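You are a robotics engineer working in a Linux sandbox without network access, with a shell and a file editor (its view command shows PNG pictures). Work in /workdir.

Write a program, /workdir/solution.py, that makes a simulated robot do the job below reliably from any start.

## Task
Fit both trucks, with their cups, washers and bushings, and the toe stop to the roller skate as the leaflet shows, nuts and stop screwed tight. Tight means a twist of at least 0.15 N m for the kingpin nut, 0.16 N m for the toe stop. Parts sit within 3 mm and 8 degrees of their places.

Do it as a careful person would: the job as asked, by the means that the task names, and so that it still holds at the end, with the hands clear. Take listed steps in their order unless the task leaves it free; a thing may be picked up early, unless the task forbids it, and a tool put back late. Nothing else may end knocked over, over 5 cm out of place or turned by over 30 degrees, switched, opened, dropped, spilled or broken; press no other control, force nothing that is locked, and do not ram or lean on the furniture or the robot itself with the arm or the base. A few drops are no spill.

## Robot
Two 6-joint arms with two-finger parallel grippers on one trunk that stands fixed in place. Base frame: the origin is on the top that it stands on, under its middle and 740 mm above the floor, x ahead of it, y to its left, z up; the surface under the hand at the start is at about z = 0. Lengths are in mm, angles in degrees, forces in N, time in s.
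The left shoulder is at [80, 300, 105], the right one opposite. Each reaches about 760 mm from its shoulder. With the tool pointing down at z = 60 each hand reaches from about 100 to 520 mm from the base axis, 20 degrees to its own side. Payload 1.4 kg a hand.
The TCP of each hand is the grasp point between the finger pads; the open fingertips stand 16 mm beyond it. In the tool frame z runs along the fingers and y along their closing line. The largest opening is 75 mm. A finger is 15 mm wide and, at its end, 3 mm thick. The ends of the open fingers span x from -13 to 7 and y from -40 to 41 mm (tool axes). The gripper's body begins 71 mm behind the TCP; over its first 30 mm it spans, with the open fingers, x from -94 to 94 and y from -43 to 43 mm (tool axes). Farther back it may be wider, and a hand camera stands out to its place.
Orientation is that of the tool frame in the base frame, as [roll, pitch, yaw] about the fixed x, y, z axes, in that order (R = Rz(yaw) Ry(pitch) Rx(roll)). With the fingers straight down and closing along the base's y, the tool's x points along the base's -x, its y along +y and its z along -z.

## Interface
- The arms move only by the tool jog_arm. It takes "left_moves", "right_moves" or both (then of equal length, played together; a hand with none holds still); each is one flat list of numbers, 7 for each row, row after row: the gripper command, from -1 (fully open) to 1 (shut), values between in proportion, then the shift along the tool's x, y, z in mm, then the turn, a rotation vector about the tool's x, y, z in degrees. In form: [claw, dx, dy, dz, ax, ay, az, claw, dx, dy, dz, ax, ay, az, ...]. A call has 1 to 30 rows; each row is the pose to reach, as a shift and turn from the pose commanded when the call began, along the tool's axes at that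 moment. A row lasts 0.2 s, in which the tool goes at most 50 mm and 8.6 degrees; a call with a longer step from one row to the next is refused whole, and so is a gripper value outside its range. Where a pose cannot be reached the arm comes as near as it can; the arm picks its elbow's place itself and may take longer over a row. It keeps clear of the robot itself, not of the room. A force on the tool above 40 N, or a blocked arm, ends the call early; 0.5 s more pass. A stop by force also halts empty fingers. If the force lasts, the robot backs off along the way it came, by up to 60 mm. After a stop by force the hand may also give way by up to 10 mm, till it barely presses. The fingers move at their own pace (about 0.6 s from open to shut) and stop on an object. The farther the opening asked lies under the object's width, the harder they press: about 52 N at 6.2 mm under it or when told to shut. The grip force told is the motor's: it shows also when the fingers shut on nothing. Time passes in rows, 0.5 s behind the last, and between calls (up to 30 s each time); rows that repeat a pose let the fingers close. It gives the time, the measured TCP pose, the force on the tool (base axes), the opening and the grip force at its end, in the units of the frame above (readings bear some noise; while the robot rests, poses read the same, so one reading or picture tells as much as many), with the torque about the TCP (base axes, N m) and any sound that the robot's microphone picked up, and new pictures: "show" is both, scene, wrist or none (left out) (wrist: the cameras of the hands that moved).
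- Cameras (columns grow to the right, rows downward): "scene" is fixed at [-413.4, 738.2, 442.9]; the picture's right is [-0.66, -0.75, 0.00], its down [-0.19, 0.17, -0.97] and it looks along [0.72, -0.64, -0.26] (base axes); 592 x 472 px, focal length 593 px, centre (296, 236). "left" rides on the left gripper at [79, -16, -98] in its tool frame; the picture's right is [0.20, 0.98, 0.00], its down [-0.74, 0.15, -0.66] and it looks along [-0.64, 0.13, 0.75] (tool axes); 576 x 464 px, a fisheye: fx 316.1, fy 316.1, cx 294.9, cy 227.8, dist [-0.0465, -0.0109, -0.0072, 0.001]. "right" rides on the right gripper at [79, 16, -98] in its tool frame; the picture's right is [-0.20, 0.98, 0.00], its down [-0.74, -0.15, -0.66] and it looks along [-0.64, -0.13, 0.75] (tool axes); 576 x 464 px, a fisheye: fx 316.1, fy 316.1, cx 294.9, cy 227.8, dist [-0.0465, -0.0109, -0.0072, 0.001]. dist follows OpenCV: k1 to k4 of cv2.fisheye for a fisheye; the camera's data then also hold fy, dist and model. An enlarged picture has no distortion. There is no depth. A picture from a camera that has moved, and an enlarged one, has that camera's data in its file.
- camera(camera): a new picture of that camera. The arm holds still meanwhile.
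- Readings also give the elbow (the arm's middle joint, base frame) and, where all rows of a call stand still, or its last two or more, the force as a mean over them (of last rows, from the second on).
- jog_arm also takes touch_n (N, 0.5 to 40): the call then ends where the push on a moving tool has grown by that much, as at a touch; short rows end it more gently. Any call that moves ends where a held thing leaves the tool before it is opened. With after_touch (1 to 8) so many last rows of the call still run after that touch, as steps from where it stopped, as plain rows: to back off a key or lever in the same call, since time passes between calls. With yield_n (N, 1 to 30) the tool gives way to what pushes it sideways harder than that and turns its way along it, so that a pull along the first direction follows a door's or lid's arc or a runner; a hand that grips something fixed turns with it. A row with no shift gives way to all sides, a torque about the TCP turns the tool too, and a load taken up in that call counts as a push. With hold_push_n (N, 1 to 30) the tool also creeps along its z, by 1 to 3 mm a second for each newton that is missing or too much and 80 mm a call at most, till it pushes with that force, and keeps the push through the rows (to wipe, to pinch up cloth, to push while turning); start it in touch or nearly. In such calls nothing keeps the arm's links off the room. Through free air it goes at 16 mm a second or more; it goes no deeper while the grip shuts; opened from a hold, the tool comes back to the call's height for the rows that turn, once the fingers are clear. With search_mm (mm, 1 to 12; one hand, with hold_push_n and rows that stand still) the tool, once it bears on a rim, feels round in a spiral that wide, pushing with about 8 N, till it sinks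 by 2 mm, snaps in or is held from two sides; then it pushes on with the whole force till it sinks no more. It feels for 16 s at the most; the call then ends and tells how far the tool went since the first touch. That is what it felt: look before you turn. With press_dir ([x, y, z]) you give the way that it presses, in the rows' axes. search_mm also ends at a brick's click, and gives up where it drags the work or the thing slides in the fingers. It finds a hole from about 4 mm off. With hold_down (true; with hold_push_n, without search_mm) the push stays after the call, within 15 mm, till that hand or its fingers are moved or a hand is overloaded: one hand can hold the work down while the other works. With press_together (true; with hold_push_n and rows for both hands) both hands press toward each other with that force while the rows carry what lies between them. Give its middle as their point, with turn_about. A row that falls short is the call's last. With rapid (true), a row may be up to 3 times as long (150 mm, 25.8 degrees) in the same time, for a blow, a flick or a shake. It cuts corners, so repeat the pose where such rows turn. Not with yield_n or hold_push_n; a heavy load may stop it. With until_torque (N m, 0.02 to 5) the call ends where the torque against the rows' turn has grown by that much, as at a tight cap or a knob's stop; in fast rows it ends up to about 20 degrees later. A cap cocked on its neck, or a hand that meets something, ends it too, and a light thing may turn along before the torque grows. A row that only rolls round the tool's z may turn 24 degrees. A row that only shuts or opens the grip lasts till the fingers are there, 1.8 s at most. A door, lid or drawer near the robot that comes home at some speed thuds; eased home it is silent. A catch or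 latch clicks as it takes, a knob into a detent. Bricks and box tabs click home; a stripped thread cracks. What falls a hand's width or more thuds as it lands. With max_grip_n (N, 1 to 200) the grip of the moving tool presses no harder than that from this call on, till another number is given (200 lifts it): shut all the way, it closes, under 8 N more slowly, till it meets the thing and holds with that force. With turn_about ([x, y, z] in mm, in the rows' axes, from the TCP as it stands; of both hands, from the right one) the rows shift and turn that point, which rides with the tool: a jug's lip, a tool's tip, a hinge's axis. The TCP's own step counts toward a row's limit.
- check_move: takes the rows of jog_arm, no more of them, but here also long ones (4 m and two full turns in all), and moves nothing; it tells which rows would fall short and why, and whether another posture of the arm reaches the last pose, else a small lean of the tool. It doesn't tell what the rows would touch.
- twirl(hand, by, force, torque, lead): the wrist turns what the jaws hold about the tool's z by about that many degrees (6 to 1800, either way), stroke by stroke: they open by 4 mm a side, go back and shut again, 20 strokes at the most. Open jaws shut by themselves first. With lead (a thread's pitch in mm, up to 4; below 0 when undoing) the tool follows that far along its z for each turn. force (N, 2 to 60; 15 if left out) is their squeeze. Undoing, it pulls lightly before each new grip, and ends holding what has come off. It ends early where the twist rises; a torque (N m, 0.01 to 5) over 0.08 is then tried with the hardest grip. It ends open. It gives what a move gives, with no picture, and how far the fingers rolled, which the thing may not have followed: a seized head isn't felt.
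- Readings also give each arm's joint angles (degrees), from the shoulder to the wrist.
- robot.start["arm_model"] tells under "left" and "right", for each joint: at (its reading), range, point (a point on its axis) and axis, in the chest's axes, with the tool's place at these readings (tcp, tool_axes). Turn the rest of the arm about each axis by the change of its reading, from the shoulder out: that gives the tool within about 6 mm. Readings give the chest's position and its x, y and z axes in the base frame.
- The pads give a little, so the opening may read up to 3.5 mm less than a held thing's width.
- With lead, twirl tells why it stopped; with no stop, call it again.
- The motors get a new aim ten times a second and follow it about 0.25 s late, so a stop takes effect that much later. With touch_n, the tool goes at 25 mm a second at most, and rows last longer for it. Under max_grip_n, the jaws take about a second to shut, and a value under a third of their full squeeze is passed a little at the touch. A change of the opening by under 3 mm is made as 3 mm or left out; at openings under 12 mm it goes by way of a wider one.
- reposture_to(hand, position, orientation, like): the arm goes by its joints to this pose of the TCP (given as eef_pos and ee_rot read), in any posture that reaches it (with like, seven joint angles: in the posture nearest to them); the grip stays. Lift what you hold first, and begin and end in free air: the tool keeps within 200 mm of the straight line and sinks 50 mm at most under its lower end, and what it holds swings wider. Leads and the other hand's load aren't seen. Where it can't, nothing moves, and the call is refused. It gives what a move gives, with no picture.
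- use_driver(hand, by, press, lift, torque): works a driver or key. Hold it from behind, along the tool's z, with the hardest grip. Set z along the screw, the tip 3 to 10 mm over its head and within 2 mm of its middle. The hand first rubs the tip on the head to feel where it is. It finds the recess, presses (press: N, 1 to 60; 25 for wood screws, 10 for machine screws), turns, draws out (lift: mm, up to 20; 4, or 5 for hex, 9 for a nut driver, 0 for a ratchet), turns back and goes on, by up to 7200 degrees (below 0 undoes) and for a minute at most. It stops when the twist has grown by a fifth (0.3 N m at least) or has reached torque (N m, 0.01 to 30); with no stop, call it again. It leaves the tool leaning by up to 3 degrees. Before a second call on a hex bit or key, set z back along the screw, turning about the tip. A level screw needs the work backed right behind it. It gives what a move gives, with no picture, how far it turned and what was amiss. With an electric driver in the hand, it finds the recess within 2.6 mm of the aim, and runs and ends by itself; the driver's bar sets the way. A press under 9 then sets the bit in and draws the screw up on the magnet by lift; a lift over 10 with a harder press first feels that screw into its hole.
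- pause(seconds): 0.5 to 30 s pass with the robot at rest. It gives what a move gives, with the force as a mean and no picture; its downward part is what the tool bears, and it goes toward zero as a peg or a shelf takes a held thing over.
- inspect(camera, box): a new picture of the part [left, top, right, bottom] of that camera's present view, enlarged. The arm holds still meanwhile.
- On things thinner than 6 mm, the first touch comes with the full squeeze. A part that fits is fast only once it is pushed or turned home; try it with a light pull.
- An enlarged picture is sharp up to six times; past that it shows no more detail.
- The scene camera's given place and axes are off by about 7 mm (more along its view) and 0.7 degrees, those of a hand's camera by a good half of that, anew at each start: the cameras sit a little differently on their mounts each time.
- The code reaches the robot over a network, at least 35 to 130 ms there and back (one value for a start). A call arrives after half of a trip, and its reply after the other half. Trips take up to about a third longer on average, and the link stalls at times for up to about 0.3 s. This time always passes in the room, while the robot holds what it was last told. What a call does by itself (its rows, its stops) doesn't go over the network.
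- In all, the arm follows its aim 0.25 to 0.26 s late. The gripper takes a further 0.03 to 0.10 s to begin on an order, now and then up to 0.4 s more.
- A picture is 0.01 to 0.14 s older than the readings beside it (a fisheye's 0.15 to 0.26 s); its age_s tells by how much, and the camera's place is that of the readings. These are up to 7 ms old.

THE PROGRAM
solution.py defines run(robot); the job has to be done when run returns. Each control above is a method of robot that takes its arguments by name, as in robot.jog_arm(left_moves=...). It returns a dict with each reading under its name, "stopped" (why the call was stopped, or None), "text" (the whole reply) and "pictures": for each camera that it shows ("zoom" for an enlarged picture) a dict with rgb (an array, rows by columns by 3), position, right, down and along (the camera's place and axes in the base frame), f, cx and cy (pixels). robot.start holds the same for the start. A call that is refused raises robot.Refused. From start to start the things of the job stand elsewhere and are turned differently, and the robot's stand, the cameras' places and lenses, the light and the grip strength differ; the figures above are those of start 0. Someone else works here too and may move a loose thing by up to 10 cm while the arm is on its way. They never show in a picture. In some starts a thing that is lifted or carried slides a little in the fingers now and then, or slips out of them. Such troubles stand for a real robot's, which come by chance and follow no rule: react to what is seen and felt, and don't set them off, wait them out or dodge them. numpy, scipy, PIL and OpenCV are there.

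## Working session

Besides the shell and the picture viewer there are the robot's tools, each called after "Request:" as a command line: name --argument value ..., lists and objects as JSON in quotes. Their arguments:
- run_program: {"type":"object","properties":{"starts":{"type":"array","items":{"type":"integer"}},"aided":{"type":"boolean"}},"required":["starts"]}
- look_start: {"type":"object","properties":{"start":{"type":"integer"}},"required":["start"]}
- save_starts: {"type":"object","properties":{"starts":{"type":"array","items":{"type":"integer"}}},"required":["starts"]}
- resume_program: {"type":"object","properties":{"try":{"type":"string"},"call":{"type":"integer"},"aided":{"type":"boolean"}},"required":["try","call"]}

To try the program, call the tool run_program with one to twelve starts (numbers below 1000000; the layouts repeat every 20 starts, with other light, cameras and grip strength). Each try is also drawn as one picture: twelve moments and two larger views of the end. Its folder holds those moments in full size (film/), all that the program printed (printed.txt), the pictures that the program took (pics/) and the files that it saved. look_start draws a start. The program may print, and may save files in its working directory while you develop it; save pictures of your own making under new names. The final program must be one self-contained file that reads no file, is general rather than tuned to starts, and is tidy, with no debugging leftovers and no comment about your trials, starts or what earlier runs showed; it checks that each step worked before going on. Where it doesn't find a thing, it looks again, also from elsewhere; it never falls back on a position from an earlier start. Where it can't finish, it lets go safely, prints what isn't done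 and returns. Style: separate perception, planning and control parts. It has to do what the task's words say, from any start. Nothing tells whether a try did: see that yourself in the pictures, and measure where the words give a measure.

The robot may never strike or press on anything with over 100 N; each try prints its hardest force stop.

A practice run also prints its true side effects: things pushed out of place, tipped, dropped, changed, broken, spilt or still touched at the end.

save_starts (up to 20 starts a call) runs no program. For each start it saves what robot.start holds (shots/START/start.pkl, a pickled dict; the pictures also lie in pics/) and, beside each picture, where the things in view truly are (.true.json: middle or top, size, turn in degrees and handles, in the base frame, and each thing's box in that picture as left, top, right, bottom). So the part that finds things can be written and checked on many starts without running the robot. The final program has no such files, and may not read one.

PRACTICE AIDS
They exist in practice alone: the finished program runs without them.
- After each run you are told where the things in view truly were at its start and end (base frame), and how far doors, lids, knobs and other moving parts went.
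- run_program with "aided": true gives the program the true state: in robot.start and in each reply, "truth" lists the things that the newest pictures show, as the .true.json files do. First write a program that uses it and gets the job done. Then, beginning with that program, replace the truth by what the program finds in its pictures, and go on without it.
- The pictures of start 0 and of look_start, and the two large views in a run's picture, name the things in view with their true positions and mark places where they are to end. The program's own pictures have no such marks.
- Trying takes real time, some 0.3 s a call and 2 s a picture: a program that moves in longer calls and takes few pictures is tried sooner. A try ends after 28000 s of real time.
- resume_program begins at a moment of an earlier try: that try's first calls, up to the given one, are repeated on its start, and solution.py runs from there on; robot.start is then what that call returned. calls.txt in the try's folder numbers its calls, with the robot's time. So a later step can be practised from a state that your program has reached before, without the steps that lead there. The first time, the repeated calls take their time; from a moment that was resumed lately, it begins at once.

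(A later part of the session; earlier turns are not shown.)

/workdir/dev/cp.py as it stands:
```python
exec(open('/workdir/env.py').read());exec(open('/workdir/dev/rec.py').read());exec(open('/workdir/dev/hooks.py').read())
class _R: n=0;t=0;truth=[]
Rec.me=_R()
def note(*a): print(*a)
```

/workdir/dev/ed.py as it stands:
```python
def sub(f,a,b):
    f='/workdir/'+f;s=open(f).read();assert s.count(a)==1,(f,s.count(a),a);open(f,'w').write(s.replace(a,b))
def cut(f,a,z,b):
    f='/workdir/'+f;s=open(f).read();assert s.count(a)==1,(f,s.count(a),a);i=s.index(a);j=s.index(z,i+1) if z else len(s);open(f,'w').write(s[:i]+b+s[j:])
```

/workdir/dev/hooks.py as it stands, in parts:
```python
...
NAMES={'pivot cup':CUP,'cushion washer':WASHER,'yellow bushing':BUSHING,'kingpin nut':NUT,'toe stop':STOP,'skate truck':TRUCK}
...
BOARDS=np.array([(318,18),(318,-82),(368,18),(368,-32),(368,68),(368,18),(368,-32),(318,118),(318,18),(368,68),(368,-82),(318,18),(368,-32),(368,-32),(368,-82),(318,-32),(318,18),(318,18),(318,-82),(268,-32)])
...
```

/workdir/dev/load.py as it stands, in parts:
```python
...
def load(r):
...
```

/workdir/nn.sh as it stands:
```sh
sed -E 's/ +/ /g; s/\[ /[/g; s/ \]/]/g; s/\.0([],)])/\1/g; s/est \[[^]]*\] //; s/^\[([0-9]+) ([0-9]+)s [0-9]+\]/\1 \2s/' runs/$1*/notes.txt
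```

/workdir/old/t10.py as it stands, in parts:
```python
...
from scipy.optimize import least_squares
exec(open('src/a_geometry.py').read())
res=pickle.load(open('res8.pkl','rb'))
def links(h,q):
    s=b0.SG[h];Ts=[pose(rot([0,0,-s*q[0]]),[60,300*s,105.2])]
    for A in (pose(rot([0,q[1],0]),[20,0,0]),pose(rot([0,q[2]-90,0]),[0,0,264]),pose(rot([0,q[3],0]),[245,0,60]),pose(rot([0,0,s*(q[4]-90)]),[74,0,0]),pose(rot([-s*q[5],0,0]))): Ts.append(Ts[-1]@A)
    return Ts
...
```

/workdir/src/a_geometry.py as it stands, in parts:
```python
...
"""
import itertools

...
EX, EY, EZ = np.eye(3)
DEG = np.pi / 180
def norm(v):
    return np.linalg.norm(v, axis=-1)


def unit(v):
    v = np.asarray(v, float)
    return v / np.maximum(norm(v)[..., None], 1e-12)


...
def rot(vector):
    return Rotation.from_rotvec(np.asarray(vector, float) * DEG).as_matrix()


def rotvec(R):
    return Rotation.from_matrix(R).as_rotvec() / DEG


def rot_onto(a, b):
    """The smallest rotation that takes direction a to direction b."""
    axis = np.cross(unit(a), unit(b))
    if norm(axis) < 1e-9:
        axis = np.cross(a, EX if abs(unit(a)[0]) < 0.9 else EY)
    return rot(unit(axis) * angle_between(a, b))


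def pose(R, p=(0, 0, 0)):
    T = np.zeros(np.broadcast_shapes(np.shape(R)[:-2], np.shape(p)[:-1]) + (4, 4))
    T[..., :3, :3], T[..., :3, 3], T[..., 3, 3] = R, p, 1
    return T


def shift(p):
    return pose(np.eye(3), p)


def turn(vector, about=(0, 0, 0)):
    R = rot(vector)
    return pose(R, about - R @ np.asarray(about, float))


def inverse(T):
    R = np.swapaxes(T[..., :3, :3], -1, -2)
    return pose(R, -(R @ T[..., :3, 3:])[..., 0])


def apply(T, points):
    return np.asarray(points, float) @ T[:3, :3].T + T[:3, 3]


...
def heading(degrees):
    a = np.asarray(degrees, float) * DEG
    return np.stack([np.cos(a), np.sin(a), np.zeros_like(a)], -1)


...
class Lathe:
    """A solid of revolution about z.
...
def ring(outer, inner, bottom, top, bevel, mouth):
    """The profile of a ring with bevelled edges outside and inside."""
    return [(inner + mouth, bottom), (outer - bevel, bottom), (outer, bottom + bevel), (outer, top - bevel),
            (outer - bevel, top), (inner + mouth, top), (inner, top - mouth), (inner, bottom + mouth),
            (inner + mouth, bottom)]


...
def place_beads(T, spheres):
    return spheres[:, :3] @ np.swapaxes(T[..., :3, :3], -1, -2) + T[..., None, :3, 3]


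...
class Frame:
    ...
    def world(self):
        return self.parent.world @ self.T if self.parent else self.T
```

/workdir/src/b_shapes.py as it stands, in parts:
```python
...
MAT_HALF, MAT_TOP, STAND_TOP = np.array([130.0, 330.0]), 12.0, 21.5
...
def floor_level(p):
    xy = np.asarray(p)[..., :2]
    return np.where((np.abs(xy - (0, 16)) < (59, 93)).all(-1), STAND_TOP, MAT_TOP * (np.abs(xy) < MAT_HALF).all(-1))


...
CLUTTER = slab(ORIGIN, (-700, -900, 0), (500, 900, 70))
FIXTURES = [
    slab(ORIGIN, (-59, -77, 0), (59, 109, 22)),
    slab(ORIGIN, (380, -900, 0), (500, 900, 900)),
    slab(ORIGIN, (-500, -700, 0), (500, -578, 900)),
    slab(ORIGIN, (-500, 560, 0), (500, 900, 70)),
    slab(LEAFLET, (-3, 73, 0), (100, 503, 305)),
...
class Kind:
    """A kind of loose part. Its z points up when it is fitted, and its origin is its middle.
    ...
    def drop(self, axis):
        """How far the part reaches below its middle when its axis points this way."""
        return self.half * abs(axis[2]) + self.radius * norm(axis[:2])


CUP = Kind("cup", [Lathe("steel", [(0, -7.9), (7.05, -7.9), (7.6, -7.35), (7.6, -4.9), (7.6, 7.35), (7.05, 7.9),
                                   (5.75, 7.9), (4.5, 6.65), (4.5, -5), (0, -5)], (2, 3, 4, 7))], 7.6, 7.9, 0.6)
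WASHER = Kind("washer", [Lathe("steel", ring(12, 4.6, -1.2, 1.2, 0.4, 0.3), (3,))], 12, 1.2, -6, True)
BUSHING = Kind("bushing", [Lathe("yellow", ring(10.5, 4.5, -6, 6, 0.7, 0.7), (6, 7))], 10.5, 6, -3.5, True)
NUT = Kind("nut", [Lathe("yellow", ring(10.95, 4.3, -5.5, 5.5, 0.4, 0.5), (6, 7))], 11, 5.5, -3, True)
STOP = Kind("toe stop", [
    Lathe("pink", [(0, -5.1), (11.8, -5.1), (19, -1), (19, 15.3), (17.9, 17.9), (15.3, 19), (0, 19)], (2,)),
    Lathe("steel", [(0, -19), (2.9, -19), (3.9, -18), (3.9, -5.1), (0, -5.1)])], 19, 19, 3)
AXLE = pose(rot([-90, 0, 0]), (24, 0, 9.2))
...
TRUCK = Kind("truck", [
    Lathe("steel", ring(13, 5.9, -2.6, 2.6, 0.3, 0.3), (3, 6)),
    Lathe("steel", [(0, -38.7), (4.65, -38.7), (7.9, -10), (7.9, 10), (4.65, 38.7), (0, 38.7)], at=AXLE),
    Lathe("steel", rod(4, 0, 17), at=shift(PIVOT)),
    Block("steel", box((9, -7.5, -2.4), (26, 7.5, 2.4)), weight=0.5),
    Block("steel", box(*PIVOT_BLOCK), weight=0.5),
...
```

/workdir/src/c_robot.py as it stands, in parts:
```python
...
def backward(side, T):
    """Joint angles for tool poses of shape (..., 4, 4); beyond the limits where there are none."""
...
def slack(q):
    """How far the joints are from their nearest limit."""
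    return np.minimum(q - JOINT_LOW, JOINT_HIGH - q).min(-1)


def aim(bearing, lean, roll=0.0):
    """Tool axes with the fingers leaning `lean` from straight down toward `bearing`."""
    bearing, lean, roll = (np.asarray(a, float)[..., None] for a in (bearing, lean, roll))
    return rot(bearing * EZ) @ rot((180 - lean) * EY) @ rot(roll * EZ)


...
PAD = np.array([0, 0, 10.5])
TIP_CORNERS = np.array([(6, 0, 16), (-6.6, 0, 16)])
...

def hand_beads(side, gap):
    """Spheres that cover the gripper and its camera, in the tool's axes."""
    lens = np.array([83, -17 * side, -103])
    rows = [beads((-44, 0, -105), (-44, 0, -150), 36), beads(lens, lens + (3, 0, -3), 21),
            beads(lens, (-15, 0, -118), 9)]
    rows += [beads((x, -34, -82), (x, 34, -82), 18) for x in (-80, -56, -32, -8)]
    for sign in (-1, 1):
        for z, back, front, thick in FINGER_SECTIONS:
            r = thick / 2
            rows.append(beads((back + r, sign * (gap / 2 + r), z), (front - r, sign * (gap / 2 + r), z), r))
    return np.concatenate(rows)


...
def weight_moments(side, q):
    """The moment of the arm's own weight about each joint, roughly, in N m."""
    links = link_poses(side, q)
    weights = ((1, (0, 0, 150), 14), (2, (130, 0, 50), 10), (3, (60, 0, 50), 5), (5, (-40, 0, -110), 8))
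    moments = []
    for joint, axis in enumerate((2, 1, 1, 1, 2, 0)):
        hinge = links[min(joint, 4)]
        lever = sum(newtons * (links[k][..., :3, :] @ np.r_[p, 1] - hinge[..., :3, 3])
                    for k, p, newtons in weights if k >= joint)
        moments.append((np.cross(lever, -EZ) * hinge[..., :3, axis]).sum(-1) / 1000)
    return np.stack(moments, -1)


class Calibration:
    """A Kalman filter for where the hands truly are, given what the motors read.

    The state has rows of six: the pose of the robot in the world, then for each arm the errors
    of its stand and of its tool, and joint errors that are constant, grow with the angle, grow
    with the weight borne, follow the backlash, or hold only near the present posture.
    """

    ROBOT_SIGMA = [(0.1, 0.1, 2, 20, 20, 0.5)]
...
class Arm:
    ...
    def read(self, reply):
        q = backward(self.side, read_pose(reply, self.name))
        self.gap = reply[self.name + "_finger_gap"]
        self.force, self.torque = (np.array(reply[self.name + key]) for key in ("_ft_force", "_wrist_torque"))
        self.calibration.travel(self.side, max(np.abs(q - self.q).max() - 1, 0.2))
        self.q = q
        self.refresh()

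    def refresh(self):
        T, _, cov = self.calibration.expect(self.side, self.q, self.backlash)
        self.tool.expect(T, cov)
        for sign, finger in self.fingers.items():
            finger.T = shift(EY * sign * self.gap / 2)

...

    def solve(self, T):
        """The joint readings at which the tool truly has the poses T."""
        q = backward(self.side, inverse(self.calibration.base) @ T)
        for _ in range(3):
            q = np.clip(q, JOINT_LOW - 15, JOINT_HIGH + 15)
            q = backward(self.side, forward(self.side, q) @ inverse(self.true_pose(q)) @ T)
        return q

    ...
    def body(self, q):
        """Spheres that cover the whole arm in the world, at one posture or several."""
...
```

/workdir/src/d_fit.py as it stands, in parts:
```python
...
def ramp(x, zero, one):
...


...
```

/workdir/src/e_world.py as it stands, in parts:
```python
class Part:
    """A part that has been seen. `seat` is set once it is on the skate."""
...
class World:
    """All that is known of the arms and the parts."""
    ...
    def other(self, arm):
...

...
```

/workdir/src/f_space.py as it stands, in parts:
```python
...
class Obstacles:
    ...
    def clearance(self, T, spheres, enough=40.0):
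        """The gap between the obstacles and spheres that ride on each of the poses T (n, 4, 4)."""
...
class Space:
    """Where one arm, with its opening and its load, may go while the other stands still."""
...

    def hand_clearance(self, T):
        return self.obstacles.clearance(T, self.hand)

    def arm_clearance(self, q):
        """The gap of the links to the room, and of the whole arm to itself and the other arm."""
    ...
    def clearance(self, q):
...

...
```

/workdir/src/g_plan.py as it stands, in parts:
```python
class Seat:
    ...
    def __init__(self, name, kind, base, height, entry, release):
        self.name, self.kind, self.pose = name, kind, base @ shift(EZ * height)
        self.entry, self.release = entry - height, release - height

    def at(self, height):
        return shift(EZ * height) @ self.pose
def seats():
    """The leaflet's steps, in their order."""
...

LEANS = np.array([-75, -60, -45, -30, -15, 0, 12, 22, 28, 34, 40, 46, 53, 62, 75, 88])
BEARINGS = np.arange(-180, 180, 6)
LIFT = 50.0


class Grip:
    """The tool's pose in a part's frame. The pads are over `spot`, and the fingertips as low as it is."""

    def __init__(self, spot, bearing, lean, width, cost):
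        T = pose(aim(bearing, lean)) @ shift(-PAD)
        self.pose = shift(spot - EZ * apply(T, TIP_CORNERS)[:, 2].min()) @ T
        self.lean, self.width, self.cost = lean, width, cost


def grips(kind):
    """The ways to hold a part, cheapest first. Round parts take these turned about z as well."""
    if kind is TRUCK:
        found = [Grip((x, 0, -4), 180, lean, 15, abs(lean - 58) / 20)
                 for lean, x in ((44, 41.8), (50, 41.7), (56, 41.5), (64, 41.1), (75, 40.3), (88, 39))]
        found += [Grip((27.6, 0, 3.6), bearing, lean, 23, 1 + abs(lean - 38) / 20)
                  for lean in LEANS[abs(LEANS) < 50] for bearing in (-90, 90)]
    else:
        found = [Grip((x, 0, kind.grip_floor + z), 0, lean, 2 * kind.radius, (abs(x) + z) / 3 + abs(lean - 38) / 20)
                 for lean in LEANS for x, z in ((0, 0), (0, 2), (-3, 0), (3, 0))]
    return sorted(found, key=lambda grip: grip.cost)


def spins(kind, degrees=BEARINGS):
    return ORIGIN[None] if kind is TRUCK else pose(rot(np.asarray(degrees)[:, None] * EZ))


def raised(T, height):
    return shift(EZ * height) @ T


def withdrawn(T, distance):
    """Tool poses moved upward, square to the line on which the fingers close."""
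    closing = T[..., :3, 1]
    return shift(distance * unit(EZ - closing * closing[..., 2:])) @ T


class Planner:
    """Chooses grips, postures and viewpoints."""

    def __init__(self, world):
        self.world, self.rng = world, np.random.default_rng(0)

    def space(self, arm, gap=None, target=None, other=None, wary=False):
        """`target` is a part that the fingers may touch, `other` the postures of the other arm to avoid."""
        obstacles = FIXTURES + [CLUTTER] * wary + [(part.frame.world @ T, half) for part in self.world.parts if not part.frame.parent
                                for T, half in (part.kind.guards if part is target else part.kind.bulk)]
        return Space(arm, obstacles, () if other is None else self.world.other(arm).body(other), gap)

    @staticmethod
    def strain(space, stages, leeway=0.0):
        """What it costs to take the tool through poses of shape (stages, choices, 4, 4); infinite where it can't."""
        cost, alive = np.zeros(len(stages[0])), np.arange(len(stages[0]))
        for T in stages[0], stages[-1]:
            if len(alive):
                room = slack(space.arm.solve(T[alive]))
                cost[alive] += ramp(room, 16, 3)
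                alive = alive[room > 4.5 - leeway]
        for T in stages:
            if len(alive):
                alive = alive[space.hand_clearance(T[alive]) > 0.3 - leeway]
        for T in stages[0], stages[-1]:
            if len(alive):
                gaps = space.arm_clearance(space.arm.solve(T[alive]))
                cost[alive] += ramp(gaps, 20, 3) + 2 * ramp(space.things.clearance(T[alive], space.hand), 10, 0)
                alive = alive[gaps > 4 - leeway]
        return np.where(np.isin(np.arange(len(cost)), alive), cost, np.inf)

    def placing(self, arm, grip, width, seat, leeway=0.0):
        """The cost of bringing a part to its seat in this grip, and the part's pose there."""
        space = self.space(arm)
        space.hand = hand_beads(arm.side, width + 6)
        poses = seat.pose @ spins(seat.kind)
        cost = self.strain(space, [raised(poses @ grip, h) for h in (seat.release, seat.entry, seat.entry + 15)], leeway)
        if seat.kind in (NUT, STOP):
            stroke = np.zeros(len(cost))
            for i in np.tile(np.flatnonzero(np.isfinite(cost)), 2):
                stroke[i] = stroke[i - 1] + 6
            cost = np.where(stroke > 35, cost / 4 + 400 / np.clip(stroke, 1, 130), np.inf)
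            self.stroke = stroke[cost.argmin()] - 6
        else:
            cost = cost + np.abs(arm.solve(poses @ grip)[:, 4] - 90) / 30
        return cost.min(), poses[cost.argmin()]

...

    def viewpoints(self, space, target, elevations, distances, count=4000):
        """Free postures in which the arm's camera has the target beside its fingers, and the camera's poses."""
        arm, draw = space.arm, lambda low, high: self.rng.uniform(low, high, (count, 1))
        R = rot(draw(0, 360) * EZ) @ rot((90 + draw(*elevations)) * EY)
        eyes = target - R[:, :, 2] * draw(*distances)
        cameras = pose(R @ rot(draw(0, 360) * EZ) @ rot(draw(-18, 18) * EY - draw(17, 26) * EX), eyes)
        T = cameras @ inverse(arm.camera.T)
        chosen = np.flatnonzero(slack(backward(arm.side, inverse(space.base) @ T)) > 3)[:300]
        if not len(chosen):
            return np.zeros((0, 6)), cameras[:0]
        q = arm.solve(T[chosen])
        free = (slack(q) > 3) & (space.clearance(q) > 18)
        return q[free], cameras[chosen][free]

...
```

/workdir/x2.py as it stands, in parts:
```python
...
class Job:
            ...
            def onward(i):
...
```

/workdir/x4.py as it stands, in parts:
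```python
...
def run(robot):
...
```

```bash
cd /workdir && python3 - <<'EOF'
exec(open('/workdir/dev/ed.py').read())
cut('src/b_shapes.py','CUP = Kind(','WASHER = Kind','''CUP = Kind("cup", [Lathe("steel", [(0, -7.9), (6.95, -7.9), (7.5, -7.35), (7.5, -4.9), (7.5, 7.35), (6.95, 7.9),
                                   (5.65, 7.9), (4.45, 6.65), (4.45, -5), (0, -5)], (2, 3, 4, 7))], 7.5, 7.9, 0.6)
''')
sub('src/b_shapes.py','ring(10.95, 4.3,','ring(10.8, 4.25,')
cut('src/g_plan.py','LEANS = np','def spins','''LEANS = np.array([-75, -60, -45, -30, -15, 0, 12, 22, 28, 34, 40, 46, 53, 62, 75, 88])
BEARINGS = np.arange(-180, 180, 6)
LIFT = 50.0


class Grip:
    """The tool's pose in a part's frame. The pads are over `spot`, and the fingertips as low as it is."""

    def __init__(self, spot, bearing, lean, width, cost, roll=0):
        T = pose(aim(bearing, lean, roll)) @ shift(-PAD)
        self.pose = shift(spot - EZ * apply(T, TIP_CORNERS)[:, 2].min()) @ T
        self.lean, self.width, self.cost = lean, width, cost


@functools.cache
def grips(kind):
    """The ways to hold a part, cheapest first. Round parts take these turned about z as well."""
    if kind is TRUCK:
        found = [Grip((x, 0, -4), 180, lean, 15, abs(lean - 58) / 20)
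                 for lean, x in ((44, 41.8), (50, 41.7), (56, 41.5), (64, 41.1), (75, 40.3), (88, 39))]
        found += [Grip((27.6, 0, 3.6), bearing, lean, 23, 1 + abs(lean - 38) / 20)
                  for lean in LEANS[abs(LEANS) < 50] for bearing in (-90, 90)]
    else:
        offsets = ((0, 0), (0, 2), (-3, 0), (3, 0)) + ((0, 5.3),) * (kind is WASHER)
        found = [Grip((x, 0, kind.grip_floor + z), 0, lean, 2 * kind.radius, (abs(x) + z) / 3 + abs(lean - 38) / 20)
                 for lean in LEANS for x, z in offsets]
        if not kind.two_sided:
            found += [Grip((0, 0, kind.half - 12), 0, lean, 2 * kind.radius, 4) for lean in (-150, -135, 135, 150)]
        if kind is not STOP:
            found += [Grip((0, 0, 0), 0, 90, 2 * kind.half, 5, roll) for roll in (-90, 90)]
    return sorted(found, key=lambda grip: grip.cost)


class Hold:
    """A way for an arm to take or leave a part whose `pose` is turned so that the grip applies to it."""

    def __init__(self, cost=np.inf, arm=None, pose=None, grip=None, opening=None, then=None):
        self.cost, self.arm, self.pose, self.grip, self.opening, self.then = cost, arm, pose, grip, opening, then

    def __lt__(self, other):
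        return self.cost < other.cost

    def __bool__(self):
        return self.arm is not None


''')
cut('src/g_plan.py','def raised','class Planner','''def raised(T, height, way=EZ):
    return shift(way * height) @ T


def way_out(T):
    """The most upward direction that is square to the line on which the fingers close."""
    closing = T[..., :3, 1]
    return unit(EZ - closing * closing[..., 2:])


''')
cut('src/g_plan.py','    def placing(','    def viewpoints','''    def placing(self, arm, in_part, width, seat, leeway=0.0):
        """How best to bring a part to its seat with the tool at the pose `in_part`."""
        space = self.space(arm, parts=False)
        space.hand = hand_beads(arm.side, width + 6)
        poses = seat.pose @ spins(seat.kind)
        cost = self.strain(space, [raised(poses @ in_part, h) for h in (seat.release, seat.entry, seat.entry + 15)], leeway)
        if seat.threaded:
            cost = np.where(swings(cost) >= 24, cost / 2 + 80 / np.clip(swings(cost), 1, 90), np.inf)
        else:
            cost = cost + np.abs(arm.solve(poses @ in_part)[:, 4] - 90) / 30
        return Hold(cost.min(), arm, poses[cost.argmin()]) if np.isfinite(cost.min()) else Hold()

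    def swing(self, arm, seat, T, opening):
        """For the tool's pose T at a seat, turned by each of BEARINGS, how far it can swing clockwise."""
        space = self.space(arm, parts=False)
        space.hand = hand_beads(arm.side, opening)
        poses = seat.pose @ spins(seat.kind) @ inverse(seat.pose) @ T
        return swings(self.strain(space, [raised(poses, h) for h in (0, 8)], -0.7)), poses

    def screwing(self, seat):
        """The longest stroke at a seat, as its angle, the arm, and the tool's pose at its start."""
        options = []
        for arm, lean in itertools.product(self.world.arms, (46, 52, 58)):
            grip = Grip((0, 0, seat.kind.grip_floor), 0, lean, 2 * seat.kind.radius, 0)
            angles, poses = self.swing(arm, seat, seat.pose @ grip.pose, grip.width + 13)
            options.append((angles.max() - abs(lean - 52), min(angles.max(), 114), arm, poses[angles.argmax()]))
        return max(options, key=lambda option: option[0])[1:]

    def holding(self, space, kind, T, grip, limit=np.inf):
        """The cheapest way, under a limit, to have the fingers round a part that lies at T."""
        faces = [T @ turn(EX * flip) for flip in (0, 180)[:1 + kind.two_sided]]
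        poses = np.concatenate([T @ spins(kind, np.arctan2(T[2, 1], T[2, 0]) / DEG + BEARINGS[::2]) for T in faces])
        tools = poses @ grip.pose
        level = (np.abs(tools[:, 2, 1]) < 0.55) & (tools[:, 2, 2] < -0.3)
        poses, tools, best = poses[level], tools[level], Hold(limit)
        for margin, extra in ((14, 0), (7, 1.5)):
            if len(tools) and grip.cost + extra < best.cost:
                space.hand = hand_beads(space.arm.side, grip.width + margin)
                cost = self.strain(space, [raised(tools, h, way_out(tools)) for h in (0, 6, 12, 20, LIFT)])
                cost += 6 * np.abs(tools[:, 2, 1]) + grip.cost + extra
                best = min(best, Hold(cost.min(), space.arm, poses[cost.argmin()], grip, grip.width + margin))
        return best or Hold()

    def picking(self, part, T, onward):
        """The cheapest way to take a part from the pose T, where `onward(arm, grip)` is the hold that follows."""
        best = Hold()
        for arm in self.world.arms:
            space = self.space(arm, target=part, at=T)
            for grip in grips(part.kind):
                then = grip.cost < best.cost and onward(arm, grip)
                hold = then and self.holding(space, part.kind, T, grip, best.cost - then.cost)
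                if hold:
                    best, hold.then, hold.cost = hold, then, hold.cost + then.cost
        return best

    def to_seat(self, seat):
        return functools.cache(lambda arm, grip: self.placing(arm, grip.pose, grip.width, seat))

    def to_rests(self, part, rests):
        """Like to_seat, for putting the part down; `rests` lists poses with what it costs to go on from there."""
        return functools.cache(lambda arm, grip: self.leaving(arm, part, grip, rests))

    def leaving(self, arm, part, grip, rests):
        best = Hold()
        for T, cost in rests:
            hold = cost < best.cost and self.holding(self.space(arm, target=part, at=T), part.kind, T, grip, best.cost - cost)
            if hold:
                best, hold.cost = hold, hold.cost + cost
        return best

    def rests(self, part):
        """Poses in which a part can lie on free places of the mat."""
        kind = part.kind
        places = self.rng.uniform((-105, -300, MAT_TOP + 10), (105, 300, MAT_TOP + 10), (400, 3))
        room = self.space(self.world.arms[0], target=part, at=shift(-999 * EZ)).things.clearance(
            pose(np.eye(3), places), np.zeros((1, 4)), 95.0)
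        room = np.minimum(room, (MAT_HALF - np.abs(places[:, :2])).min(1) + 20)
        if kind is TRUCK:
            turns = [turn(EZ * yaw) @ shift(EZ * 27) @ turn(-EY * 26) @ shift(-AXLE[:3, 3]) for yaw in range(0, 360, 30)]
        else:
            axes = [EZ] * (kind is not STOP) + list(heading(np.arange(0, 360, 45))) * (not kind.two_sided)
            turns = [pose(rot_onto(EZ, axis), EZ * kind.drop(axis)) for axis in axes]
        found = []
        for strip in np.array_split(np.argsort(places[:, 1]), 5):
            best = strip[room[strip].argmax()]
            if room[best] > (55 if kind is TRUCK else kind.radius + 15):
                found += [shift((*places[best, :2], MAT_TOP)) @ T for T in turns]
        things = self.space(self.world.arms[0], target=part, at=shift(-999 * EZ)).things
        return [T for T in found if things.clearance(T[None], kind.beads)[0] > 2]

    def fetching(self, parts, seat):
        """The part to take and the hold for it. The hold that follows is at the seat if it has no grip."""
        to_seat = self.to_seat(seat)
        options = [(self.picking(part, part.frame.T, to_seat), part) for part in parts]
        for part in parts:
            if min(hold for hold, _ in options).cost > DETOUR + 6:
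                rests = [(T, DETOUR + min(self.picking(part, T, to_seat).cost, 40)) for T in self.rests(part)]
                rests = sorted(rests, key=lambda rest: rest[1])[:16]
                options.append((self.picking(part, part.frame.T, self.to_rests(part, rests)), part))
        return min(options, key=lambda option: option[0])[::-1]

''')
sub('src/g_plan.py','LIFT = 50.0','LIFT, DETOUR = 50.0, 6.0')
sub('src/g_plan.py','def raised(','''def swings(cost):
    """How far one can turn clockwise from each of BEARINGS before the cost is infinite."""
    angles = np.full(len(cost), -6)
    for i in np.tile(np.flatnonzero(np.isfinite(cost)), 2):
        angles[i] = angles[i - 1] + 6
    return angles


def raised(''')
sub('src/g_plan.py','''release - height
''','''release - height
        self.threaded = kind in (NUT, STOP)
''')
cut('src/g_plan.py','    def space(','    @staticmethod','''    def space(self, arm, gap=None, target=None, at=None, other=None, wary=False, parts=True):
        """`target` is a part that the fingers may touch, put `at` a pose; `other` are postures of the other arm."""
        obstacles = FIXTURES + [CLUTTER] * wary
        for part in self.world.parts:
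            if part is target:
                obstacles += [(at @ T, half) for T, half in part.kind.guards]
            elif not part.frame.parent and (parts or part.seat):
                obstacles += [(part.frame.T @ T, half) for T, half in part.kind.bulk]
        return Space(arm, obstacles, () if other is None else self.world.other(arm).body(other), gap)

''')
sub('src/a_geometry.py','import itertools','import functools\nimport itertools')
EOF
cat > t1.py <<'EOF'
exec(open('dev/cp.py').read())
from multiprocessing import Pool
def layout(n,rng):
    D=glob.glob('runs/012_start%d'%n)+glob.glob('runs/013_start%d'%(n+20))+glob.glob('runs/009_start%d'%n);L=load(D[0]);B=np.r_[BOARDS[n],0];w=World(pickle.load(open('shots/%d/start.pkl'%n,'rb')));w.calibration.origin=shift(-B)
    for a in w.arms: a.refresh()
    for e in L[:20]:
        for t in e['r'].get('truth',[]):
            k=NAMES.get(t['name']);c=t['centre']-B if k else 0
            if not k or any(norm(c-p.c)<5 for p in w.parts): continue
            if k is TRUCK: T=pose(rot(EZ*t['yaw'])@rot(-EY*t['tilt']),c)@shift((-13.5,0,0))
            else:
                d=(180 if c[0]<-130 else 90*np.sign(c[1])) if 20<t['tilt']<70 else rng.uniform(0,360);T=pose(rot(EZ*d)@rot(EY*t['tilt']),c)
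            p=Part(k,T);p.c=c;w.parts.append(p)
    return w
def job(n):
    w=layout(n,np.random.default_rng(n+int(sys.argv[1])));pl=Planner(w);out=[];t0=time.process_time()
    for seat in seats():
        s=''
        for k in range(3):
            P=[p for p in w.parts if p.kind is seat.kind and not p.seat]
            if seat.kind is TRUCK: P=sorted(P,key=lambda p:-p.c[1])[:1]
            if not P: s='-';break
            part,h=pl.fetching(P,seat)
            if not h: s+='FAIL';break
            s+='%s%.0f'%(h.arm.name[0],h.cost)+('CE'[h.grip.width>20] if seat.kind is TRUCK else '')
            if h.then.grip is None: break
            part.frame.T=h.then.pose;s+='>'
        if seat.threaded: a=pl.screwing(seat);s+='/%s%d'%(a[1].name[0],a[0])
        if P: part.seat=seat;part.frame.T=seat.pose
        out.append(s)
    return '%d %s %.0fs'%(n,' '.join(out),time.process_time()-t0)
if __name__=='__main__':
  with Pool(2) as P: print('\n'.join(P.map(job,[int(a) for a in sys.argv[2:]] or range(20),1)))
EOF
export OMP_NUM_THREADS=1 OPENBLAS_NUM_THREADS=1; time python3 t1.py 0 2>&1 | tail -22
```

```text
Still running in the background as job /tmp/bash_jobs.1000/2a318019a637 (pid 4330).
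```

```bash
cat /tmp/bash_jobs.1000/2a318019a637/stdout
```

```text
0 l2 r2 r0 r0 r0 r0 l5C r57E>r57E>r22E> r1 l2 r1 l1 l2/l108 r4/r108 r1/r108 78s
1 l2 l3 l0 r0 l0 r0 l20E>l4C r57E>r57E>r57E> l0 r1 l1 r1 r2/l108 r4/r108 r1/r102 97s
2 l2 FAIL l0 r0 l0 r0 l6E l52C>l49C>l49C> r3 FAIL l1 FAIL l2/l108 r2/r108 r1/r108 193s
3 l2 r2 l0 r0 l0 r0 l6C r56E>r57E>r19C> r0 l2 l1 r1 l3/l108 r5/r108 r1/r114 83s
4 l2 r2 l0 r0 l0 l0 l49C>l49C>l49C> r4C r1 l0 l1 r1 l2/l108 l2/r108 r1/r108 48s
5 l2 r2 l0 r0 l0 r0 l8E r8E l1 l0 l1 r1 l2/l108 r2/r108 r1/r108 13s
6 l2 r2 l0 r0 l0 r0 l8E r6E r0 r2 l1 r1 l2/l108 r2/r108 r1/r114 29s
7 l2 r2 l0 l0 l0 r1 l8E r4C l4 r6 l1 l1 l2/l102 FAIL/r114 l1/r114 40s
8 l2 r2 r0 r0 r0 r0 l28E>l9E r5C r0 r9 r1 l1 l2/l108 l3/r108 r6/r108 48s
9 l2 r2 l0 r0 l0 l0 l6E r57E>r57E>r57E> r1 r5 l1 r1 l2/l108 l2/r108 r1/r108 79s
10 l2 r2 l0 r0 r0 r0 l6C r7E r0 r1 r1 r1 r2/l108 FAIL/r108 r1/r114 50s
11 l2 l3 r0 r0 r0 r0 l57E>l57E>FAIL r5C r0 l0 r1 l1 l2/l108 r2/r108 r19>r1/r108 96s
12 l2 r2 l0 r0 l0 r0 l8E r6E l0 l6 l1 r1 l2/l108 r2/r108 r1/r114 33s
13 r4 l8 l0 r0 l0 r0 l5C r6E r0 l2 l1 r1 l2/l108 r2/r108 r1/r114 32s
14 l2 r2 l0 r0 r0 r0 l4C r8E l3 r8 r1 r1 r2/l108 FAIL/r108 r1/r114 63s
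15 l2 r2 l0 l0 l0 r0 l4C r9E r1 l6 l1 r1 l2/l108 r2/r108 FAIL/r102 70s
16 l2 r2 r0 r0 r0 r0 l5C r4C r0 l0 r1 l1 l2/l108 r2/r108 r1/r108 22s
17 l2 l29>l6 r0 r0 r0 r0 l5C r5C r0 r8 r1 l1 l2/l108 r4/r108 r18>r4/r108 152s
18 l2 r5 l0 r0 l0 r0 l21E>l4C r50C>r50C>l49C> r2 l7 l1 r1 r2/l108 r2/r108 r1/r102 94s
19 l2 r2 l0 r0 l0 l0 l56E>l58E>l57E> r6C l1 l2 r1 l1 l2/l108 r2/r108 r1/r102 72s
```

```bash
cd /workdir && cat > t2.py <<'EOF'
__name__='x';exec(open('t1.py').read())
import cProfile,pstats
def go():
  for n in (0,1,4,19):
    w=layout(n,np.random.default_rng(0));pl=Planner(w);part=[p for p in w.parts if p.kind is TRUCK][0];w.parts=[part]
    for seat in seats()[6:8]:
        ts=pl.to_seat(seat);print(n,BOARDS[n],seat.name,[(a.name[0],'CE'[g.width>20]+('+' if g.pose[1,2]*g.lean>0 else ''),int(g.lean)) for a in w.arms for g in grips(TRUCK) if ts(a,g)].__repr__().replace("'",'').replace(', ',''))
        for xy in ((-20,290),(-40,170),(-150,0),(-30,-150),(-20,-290),(60,-420),(0,420)):
            print('  ',xy,''.join('%3s'%(('%s%d'%(h.arm.name[0],min(h.cost,9))) if h else '.') for yaw in range(0,360,30) for h in [pl.picking(part,shift((*xy,12))@turn(EZ*yaw)@shift(EZ*27)@turn(-EY*26)@shift(-AXLE[:3,3]),ts)]).replace(' ',''),end='')
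        print()
cProfile.run('go()','/tmp/prof');pstats.Stats('/tmp/prof').sort_stats('cumtime').print_stats(14)
EOF
export OMP_NUM_THREADS=1 OPENBLAS_NUM_THREADS=1; python3 t2.py | sed -E 's/ +/ /g; s#/[^ ]*/##' | grep -v '^$'
```

```text
0 [318 18] rear truck [(lC+56)(lC+64)(lC+50)(lC+75)(lE40)(lE46)(lC+88)]
 (-20, 290) .l8l9l4l3l3l4l3l3l4.. (-40, 170) l8l8l5l3l3l4l3..... (-150, 0) l8l8l4l3l3l3.l5...l8 (-30, -150) ..l8...l5..... (-20, -290) l8l8..l3l4.....l8 (60, -420) ............ (0, 420) ..l8l8l4l3l3l3l3l3l4.
0 [318 18] front truck [(lE-45)(rC+56)(rC+64)(rC+50)(rC+44)(rC+75)(rE+46)]
 (-20, 290) r9.......r5r8.. (-40, 170) ......r6....r9 (-150, 0) r9r9...r5.r3r3r3r3r9 (-30, -150) r9.....r6r5r4r4r6r9 (-20, -290) ...r4r3r3r3r3r3r3r9r9 (60, -420) ..r5r3r3r3r3r3r3r9r9r9 (0, 420) ............
1 [318 -82] rear truck [(lC+56)(lC+64)(lC+50)(lC+44)(lC+75)(lC+88)(rE46)]
 (-20, 290) ..l4l3l3l3l3l3l3... (-40, 170) ..l3l3l3l3l3..... (-150, 0) ..l3l3l3l3l3..... (-30, -150) ..r9r9r9r9...... (-20, -290) r9r9r9r9r9....... (60, -420) r9r9r9........r9 (0, 420) ...l4l3l3l3l3l3l3..
1 [318 -82] front truck [(rE+40)(rE+46)]
 (-20, 290) r8r8r8........r8 (-40, 170) ..........r8r8 (-150, 0) r8r8........r8r8 (-30, -150) r8..........r8 (-20, -290) .......r8r8r8r8r8 (60, -420) ......r9r8r8r8r8. (0, 420) ............
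4 [368 68] rear truck [(lE40)(lE46)]
 (-20, 290) .l7l7l7l7l7...... (-40, 170) l7l7l8......... (-150, 0) l7l7l7l8.......l7 (-30, -150) ..l7......... (-20, -290) l7l7........l7l7 (60, -420) ............ (0, 420) ..l7l7l7l7l8.....
4 [368 68] front truck [(lE+46)(rC+56)(rC+64)(rC+50)(rC+75)]
 (-20, 290) l9.......l9l9l9l9 (-40, 170) .......l9l9l9l9l9 (-150, 0) ......r3r3r3r3r3. (-30, -150) ......r6r5r4r4r5. (-20, -290) ....r3r3r3r3r3r3.. (60, -420) ...r3r3r3r3r3r3... (0, 420) l9........l9l9l9
19 [268 -32] rear truck [(lC+56)(lC+64)(lC+50)(lC+44)(lC+75)(lC+88)]
 (-20, 290) ...l3l3..l3l3l5.. (-40, 170) ..l3l3l3l3l3..... (-150, 0) ..l3l3l3.l3..... (-30, -150) ......l5..... (-20, -290) ....l4....... (60, -420) ............ (0, 420) ....l3l3l3l3l3l3l4.
19 [268 -32] front truck [(rC+56)(rC+64)(rC+50)(rC+75)(rE+46)(rE-45)]
 (-20, 290) r9.r9....r6r4r6r6r9 (-40, 170) ......r4...r9r9 (-150, 0) r9r9.....r4r3r3r3. (-30, -150) r9.....r6.r5r4.. (-20, -290) ...r4r3r4.r4r3r5.r9 (60, -420) ..r4r3r3r3r3r3r4r9r9. (0, 420) ............
Sun Jan 3 08:19:49 2027 prof
 91526596 function calls (91526522 primitive calls) in 104.303 seconds
 Ordered by: cumulative time
 List reduced from 362 to 14 due to restriction <14>
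 ncalls tottime percall cumtime percall filename:lineno(function)
 1 0.000 0.000 104.303 104.303 {built-in method builtins.exec}
 1 0.000 0.000 104.303 104.303 <string>:1(<module>)
 1 0.005 0.005 104.303 104.303 t2.py:3(go)
 64 0.001 0.000 97.539 1.524 {method 'join' of 'str' objects}
 728 0.020 0.000 97.538 0.134 t2.py:9(<genexpr>)
 672 0.065 0.000 97.448 0.145 g_plan.py:176(picking)
 3509 0.287 0.000 95.366 0.027 g_plan.py:161(holding)
 6651 0.301 0.000 88.792 0.013 g_plan.py:114(strain)
 11191 0.401 0.000 52.396 0.005 c_robot.py:224(solve)
 35770 0.060 0.000 42.160 0.001 c_robot.py:221(true_pose)
 35786 1.357 0.000 42.119 0.001 c_robot.py:149(tool_pose)
 17226 3.185 0.000 34.137 0.002 f_space.py:27(clearance)
 35786 1.675 0.000 30.559 0.001 c_robot.py:109(weight_moments)
 401677 10.939 0.000 24.710 0.000 f_space.py:15(_distances)
```

```bash
cd /workdir && python3 - <<'EOF'
exec(open('/workdir/dev/ed.py').read())
cut('src/c_robot.py','    moments = []\n','class Calibration','''    places = {k: links[k][..., :2, :] @ (*p, 1) for k, p, _ in weights}
    moments = []
    for joint, axis in enumerate((2, 1, 1, 1, 2, 0)):
        hinge = links[min(joint, 4)]
        lever = sum(newtons * (places[k] - hinge[..., :2, 3]) for k, _, newtons in weights if k >= joint)
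        moments.append(lever[..., 0] * hinge[..., 1, axis] - lever[..., 1] * hinge[..., 0, axis])
    return np.stack(moments, -1)


''')
sub('src/c_robot.py','def solve(self, T):','def solve(self, T, rounds=3):')
sub('src/c_robot.py','        for _ in range(3):\n','        for _ in range(rounds):\n')
cut('src/g_plan.py','        cost, alive = np.zeros','    def placing','''        stages = np.array(stages)
        cost, ends = np.full(stages.shape[1], np.inf), stages[[0, -1]]
        alive = np.flatnonzero(slack(backward(space.arm.side, inverse(space.base) @ ends)).min(0) > -3)
        if len(alive):
            gaps = space.hand_clearance(stages[:, alive].reshape(-1, 4, 4), 1.0)
            alive = alive[gaps.reshape(len(stages), -1).min(0) > 0.3 - leeway]
        if len(alive):
            T = ends[:, alive].reshape(-1, 4, 4)
            q = space.arm.solve(T, 2)
            room, gaps = slack(q), space.arm_clearance(q)
            each = ramp(room, 16, 3) + ramp(gaps, 20, 3) + 2 * ramp(space.things.clearance(T, space.hand, 10.0), 10, 0)
            cost[alive] = np.where((room > 4.5 - leeway) & (gaps > 4 - leeway), each, np.inf).reshape(2, -1).sum(0)
        return cost

''')
sub('src/f_space.py','''    def hand_clearance(self, T):
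        return self.obstacles.clearance(T, self.hand)''','''    def hand_clearance(self, T, enough=40.0):
        return self.obstacles.clearance(T, self.hand, enough)''')
sub('src/c_robot.py','def hand_beads(','@functools.lru_cache(64)\ndef hand_beads(')
cut('src/g_plan.py','    def to_seat(','    def viewpoints','''    def rests(self, part, side=0):
        """Poses, in no order, in which a part can lie on free and even ground; on one side only, if given."""
        kind, count = part.kind, 1500
        places = self.rng.uniform((-200, -450, 0), (110, 450, 0), (count, 3))
        places[:, 2] = floor_level(places)
        if kind is TRUCK:
            lying = np.array([shift(EZ * 27) @ turn(-EY * 26) @ shift(-AXLE[:3, 3])])
        else:
            axes = {WASHER: [EZ], STOP: [EX, EX, EX, -EZ]}.get(kind, [EZ, EX])
            lying = np.array([pose(rot_onto(EZ, axis), EZ * kind.drop(axis)) for axis in axes])
        poses = pose(rot(self.rng.uniform(0, 360, (count, 1)) * EZ), places) @ lying[np.arange(count) % len(lying)]
        around = place_beads(poses, kind.beads)[:, :, None] + 35 * heading(np.arange(0, 360, 45))
        even = (floor_level(around) == places[:, 2, None, None]).all((1, 2)) & (places[:, 1] * side > -60)
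        room = self.space(self.world.arms[0], target=part).things.clearance(poses, kind.beads)
        return poses[even & (room > (10 if kind is TRUCK else 25))]

    def leaving(self, arm, part, grip, T):
        return self.holding(self.space(arm, target=part, at=T), part.kind, T, grip)

    def detour(self, part, seat, to_seat):
        """A way to move a part to where it is easier to take; failing that, to turn it as far as may be."""
        takes = sorted(filter(None, (self.leaving(arm, part, grip, part.frame.T)
                                     for arm in self.world.arms for grip in grips(part.kind))))
        takes = list({(take.arm, take.grip.lean, take.grip.pose[:3, 1].round().tobytes()): take for take in takes[::-1]}.values())
        found, rests = [], self.rests(part, np.sign(seat.pose[1, 3]) * (part.kind is TRUCK))[:150]

        def moves(T, extra):
            leaves = ((take, self.leaving(take.arm, part, take.grip, T)) for take in takes)
            return min((Hold(take.cost + leave.cost + extra, take.arm, take.pose, take.grip, take.opening, leave)
                        for take, leave in leaves if leave), default=Hold())

        for T in rests:
            onward = takes and len(found) < 6 and self.picking(part, T, to_seat)
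            found += filter(None, [onward and moves(T, onward.cost)])
        if not found:
            found = [moves(T, 400 - norm(rotvec(T[:3, :3].T @ part.frame.T[:3, :3])) * (part.kind is TRUCK) - 50 * T[2, 2])
                     for T in rests[:30]]
        return min(filter(None, found), default=Hold())

    def fetching(self, parts, seat):
        """The part to take and the hold for it. The hold that follows is at the seat if it has no grip."""
        to_seat = functools.cache(lambda arm, grip: self.placing(arm, grip.pose, grip.width, seat))
        options = [(self.picking(part, part.frame.T, to_seat), part) for part in parts]
        for part in parts:
            if min(hold for hold, _ in options).cost > 100:
                options.append((self.detour(part, seat, to_seat), part))
        return min(options, key=lambda option: option[0])[::-1]

''')
sub('src/g_plan.py','LIFT, DETOUR = 50.0, 6.0','LIFT = 50.0')
sub('src/g_plan.py','for T, half in part.kind.guards]','for T, half in part.kind.guards if at is not None]')
EOF
sed -i 's/for e in L\[:20\]:/for e in L[:3 if n==2 else 20]:/' t1.py
export OMP_NUM_THREADS=1 OPENBLAS_NUM_THREADS=1; time python3 t1.py 0 0 1 2 3 4 7 8 9 10 11 14 15 17 18 19 2>&1 | tail -22
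```

```text
  File "/workdir/src/c_robot.py", line 39, in backward
    R = rot(-swing[..., None] / DEG * EZ) @ flange[..., :3, :3]
        ~~~^^^^^^^^^^^^^^^^^^^^^^^^^^^^^^
  File "/workdir/src/a_geometry.py", line 38, in rot
    return Rotation.from_rotvec(np.asarray(vector, float) * DEG).as_matrix()
           ~~~~~~~~~~~~~~~~~~~~^^^^^^^^^^^^^^^^^^^^^^^^^^^^^^^^^
  File "scipy/spatial/transform/_rotation.pyx", line 1280, in scipy.spatial.transform._rotation.Rotation.from_rotvec
ValueError: Expected `rot_vec` to have shape (3,) or (N, 3), got (2, 60, 3)
"""

The above exception was the direct cause of the following exception:

Traceback (most recent call last):
  File "/workdir/t1.py", line 33, in <module>
    with Pool(2) as P: print('\n'.join(P.map(job,[int(a) for a in sys.argv[2:]] or range(20),1)))
                                       ~~~~~^^^^^^^^^^^^^^^^^^^^^^^^^^^^^^^^^^^^^^^^^^^^^^^^^^^
ValueError: Expected `rot_vec` to have shape (3,) or (N, 3), got (2, 60, 3)
real	0m0.837s
user	0m0.897s
sys	0m0.147s
```

```bash
cd /workdir && python3 - <<'EOF'
exec(open('/workdir/dev/ed.py').read())
sub('src/a_geometry.py','Rotation.from_rotvec(np.asarray(vector, float) * DEG).as_matrix()','Rotation.from_rotvec(np.reshape(vector, (-1, 3)) * DEG).as_matrix().reshape(np.shape(vector) + (3,))')
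EOF
export OMP_NUM_THREADS=1 OPENBLAS_NUM_THREADS=1; time python3 t1.py 0 0 1 2 3 4 7 8 9 10 11 14 15 17 18 19 2>&1 | tail -15
```

```text
0 l2 r2 r0 r0 r0 r0 l5C r16E>r5C r1 l2 r1 l1 l2/l-6 r4/l-6 r1/l-6 18s
1 l2 l3 l0 r0 l0 r0 l14E>l4C r24E>r8E l0 r1 l1 r1 r2/l-6 r4/l-6 r1/l-6 25s
2 l2 l4 l0 r0 l0 r0 l6E r6C r3 r4 l1 FAIL l2/l-6 r2/l-6 r1/l-6 31s
3 l2 r2 l0 r0 l0 r0 l6C r16E>r5C r0 l2 l1 r1 l3/l-6 r5/l-6 r1/l-6 18s
4 l2 r2 l0 r0 l0 l0 l11C>l8E r4C r1 l0 l1 r1 l2/l-6 l2/l-6 r1/l-6 10s
7 l2 r2 l0 l0 l0 r1 l8E r4C l4 r6 l1 l1 l2/l-6 l13>l3/l-6 l1/l-6 21s
8 l2 r2 r0 r0 r0 r0 l15E>l5C r5C r0 r9 r1 l1 l2/l-6 l3/l-6 r6/l-6 17s
9 l2 r2 l0 r0 l0 l0 l6E r15E>r4C r1 r5 l1 r1 l2/l-6 l2/l-6 r1/l-6 14s
10 l2 r2 l0 r0 r0 r0 l6C r7E r0 r1 r1 r1 r2/l-6 l14>r3/l-6 r1/l-6 18s
11 l2 l3 r0 r0 r0 r0 l16E>l5C r5C r0 l0 r1 l1 l2/l-6 r2/l-6 r13>r3/l-6 15s
14 l2 r2 l0 r0 r0 r0 l4C r8E l3 r8 r1 r1 r2/l-6 r13>r3/l-6 r1/l-6 26s
15 l2 r2 l0 l0 l0 r0 l4C r9E r1 l6 l1 r1 l2/l-6 r2/l-6 l15>r4/l-6 38s
17 l2 l21>l4 r0 r0 r0 r0 l5C r5C r0 r8 r1 l1 l2/l-6 r4/l-6 r458>l458>l12>/l-6 79s
18 l2 r5 l0 r0 l0 r0 l14E>l4C r12C>r8E r2 l7 l1 r1 r2/l-6 r2/l-6 r1/l-6 20s
19 l2 r2 l0 r0 l0 l0 l14E>l4C r6C l1 l2 r1 l1 l2/l-6 r2/l-6 r1/l-6 17s
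real	3m14.923s
user	6m7.875s
sys	0m0.169s
```

```bash
cd /workdir && sed -i 's/reshape(-1, 4, 4), 1.0)/reshape(-1, 4, 4), 2.0)/; s/for lean in (-150, -135, 135, 150)\]/for lean in range(120, 241, 15)]/' src/g_plan.py && cat > t2.py <<'EOF'
__name__='x';exec(open('t1.py').read())
w=layout(2,np.random.default_rng(0));print([(p.kind.name[:2],*p.c.astype(int).tolist()) for p in w.parts])
for n in (15,17):
    w=layout(n,np.random.default_rng(n));pl=Planner(w);part=[p for p in w.parts if p.kind is STOP][0];w.parts=[part]
    for a in w.arms:
        for g in grips(STOP):
            h=pl.leaving(a,part,g,part.frame.T)
            if h: print(n,a.name,g.lean,round(h.cost,1),a.solve(h.pose@g.pose).round(),sum(bool(pl.leaving(a,part,g,T)) for T in pl.rests(part)[:80] if T[2,2]>-.5))
EOF
python3 t2.py
```

```text
[('cu', -1, 75, 212), ('wa', 0, 39, 208), ('bu', -1, 38, 216), ('tr', 45, 235, 32), ('bu', -40, 321, 18), ('wa', -95, 300, 23), ('cu', -83, -113, 20), ('wa', -95, -245, 23), ('bu', 58, -367, 6), ('tr', 45, -245, 32), ('bu', -149, -281, 10), ('wa', -95, -300, 23), ('nu', -128, 26, 18), ('nu', -110, 140, 18), ('to', -107, -52, 31)]
15 left 150 4.4 [ 97.  54.  59.  66. 120. -91.] 0
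15 left 165 4.6 [ 73.  51.  59.  68.  75. 101.] 0
15 left 195 4.2 [83. 52. 52. 61. 91.  2.] 0
15 left 210 4.0 [ 85.  37.  81.  36. 104.  26.] 0
15 left 225 4.0 [ 88.  29. 102.   9. 112.  24.] 0
15 right 150 4.7 [ 79.  10. 131.  67. 100. -18.] 1
15 right 165 4.2 [ 85. -12. 143.  61.  99. -38.] 0
15 right 180 4.0 [ 47. -23. 145.  58.  90.  31.] 0
15 right 195 4.9 [ 59. -39. 152.  56. 100.  42.] 0
15 right 210 6.4 [  34.  -30.  150.   67.   61. -104.] 0
17 left 150 4.0 [ 98.  46.  74.  62. 120. -86.] 0
17 left 165 4.1 [ 71.  38.  80.  58.  75. 103.] 0
17 left 180 4.7 [ 87.  43.  67.  70.  90. -97.] 0
17 left 195 4.0 [82. 40. 72. 55. 97. 29.] 0
17 left 210 4.0 [81. 26. 98. 26. 86. -6.] 0
17 left 225 4.0 [ 80.  18. 118.  -1.  84.  -6.] 1
17 right 150 4.0 [115. -16. 154.  52. 118. -70.] 0
17 right 165 4.0 [ 32. -25. 151.  55.  75.  85.] 0
17 right 180 4.0 [ 78. -16. 141.  55.  90. -49.] 0
17 right 195 4.0 [ 65. -25. 146.  53.  77. -62.] 0
17 right 210 4.0 [ 48. -29. 150.  53.  61. -78.] 0
17 right 225 4.0 [ 30. -32. 156.  52.  45. -84.] 0
```

```bash
cd /workdir && grep -h "find_mount" runs/007*/solution.py runs/008*/solution.py | grep -v "def " | sort -u | cut -c1-330; grep -h -i "mount" runs/00[5-9]*/notes.txt | head -6 | cut -c1-160; sh nn.sh 009 | grep -A14 "PICK front cup" | cut -c1-190
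```

```text
                if t[1]==250*g: w.find_mount(a,[s.rig.close_up(a,a.tool.T[:3,3],50)],a.nominal);note('mount',a.camera.T[:3,3]);snap('mount')
            a.refresh();a.nominal=a.camera.T;p=Picture(robot.start['pictures'][a.name],a.camera);w.find_mount(a,[p],a.nominal);note('mount',a.camera.T[:3,3]);s.hand(a,p)
[0 0s 0] mount [ 80.48 -16.43 -99.68]
[0 0s 1] mount [ 86.12  19.09 -93.53]
[5 5s 8] mount [ 80.89 -16.15 -99.37]
[15 18s 25] mount [ 86.51  18.77 -93.59]
162 263s PICK front cup right cost 1.7 [-83. -113. 20.] lean 40 29.2 [50.99 -11.22 140.89 15.33 110.71 20.76]
165 276s hand right True 0.69 [-0.04 0.09 -0.33 0.29 0.65 -0.38] [0.38 0.3 0.38 1.33 1.43 0.63]
166 276s part 0.57 tilt 0.1 truth [-83. -113. 20.] 0 -113.0
167 279s settle [1.14 0.85 1.89] [0.06 0.02 0.34 -0.11 0.03 0.12]
168 281s settle [-0.36 -0.24 0.99] [0.16 0.15 0.56 -0.57 0.28 0.19]
169 281s part 0.26 tilt 0.2 truth [-83. -113. 20.] 0 -113.0
170 283s down [-0.86 -1.21 -1.38] [0. -0.8 -0.1]
171 285s gap 14.0 [-0.45 -0.81 -1.87]
172 287s gap 14.0
172 287s PLACE 1.967196379967833
177 303s seen [0.14 0.34] [0.61 0.51] inhand [-1.14 -0.49 0.96 0.62 -0.35 -1.55] tools [1.37 1.03 -0.95] [-0.45 0.13 -1.18]
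177 303s [-1.18 -1.35 15.61] [0.97 -1.07] tilt 1.4 truth [-1. -66. 226.] 0 -89.0
178 307s settle [-0.37 0.31 -1.57] [0.01 -0.33 0.05 -0.24 0.08 0.05]
180 307s seen [0.15 0.29] [0.62 0.47] inhand [0.95 -0.4 -0.76 -2.46 0.1 -1.8] tools [-0. 0.04 -0.15] [-0.5 -0.56 -0.33]
180 307s [-0.42 0.34 11.05] [-0.93 0.57] tilt 1.1 truth [0. -65. 219.] 2 -90.0
```

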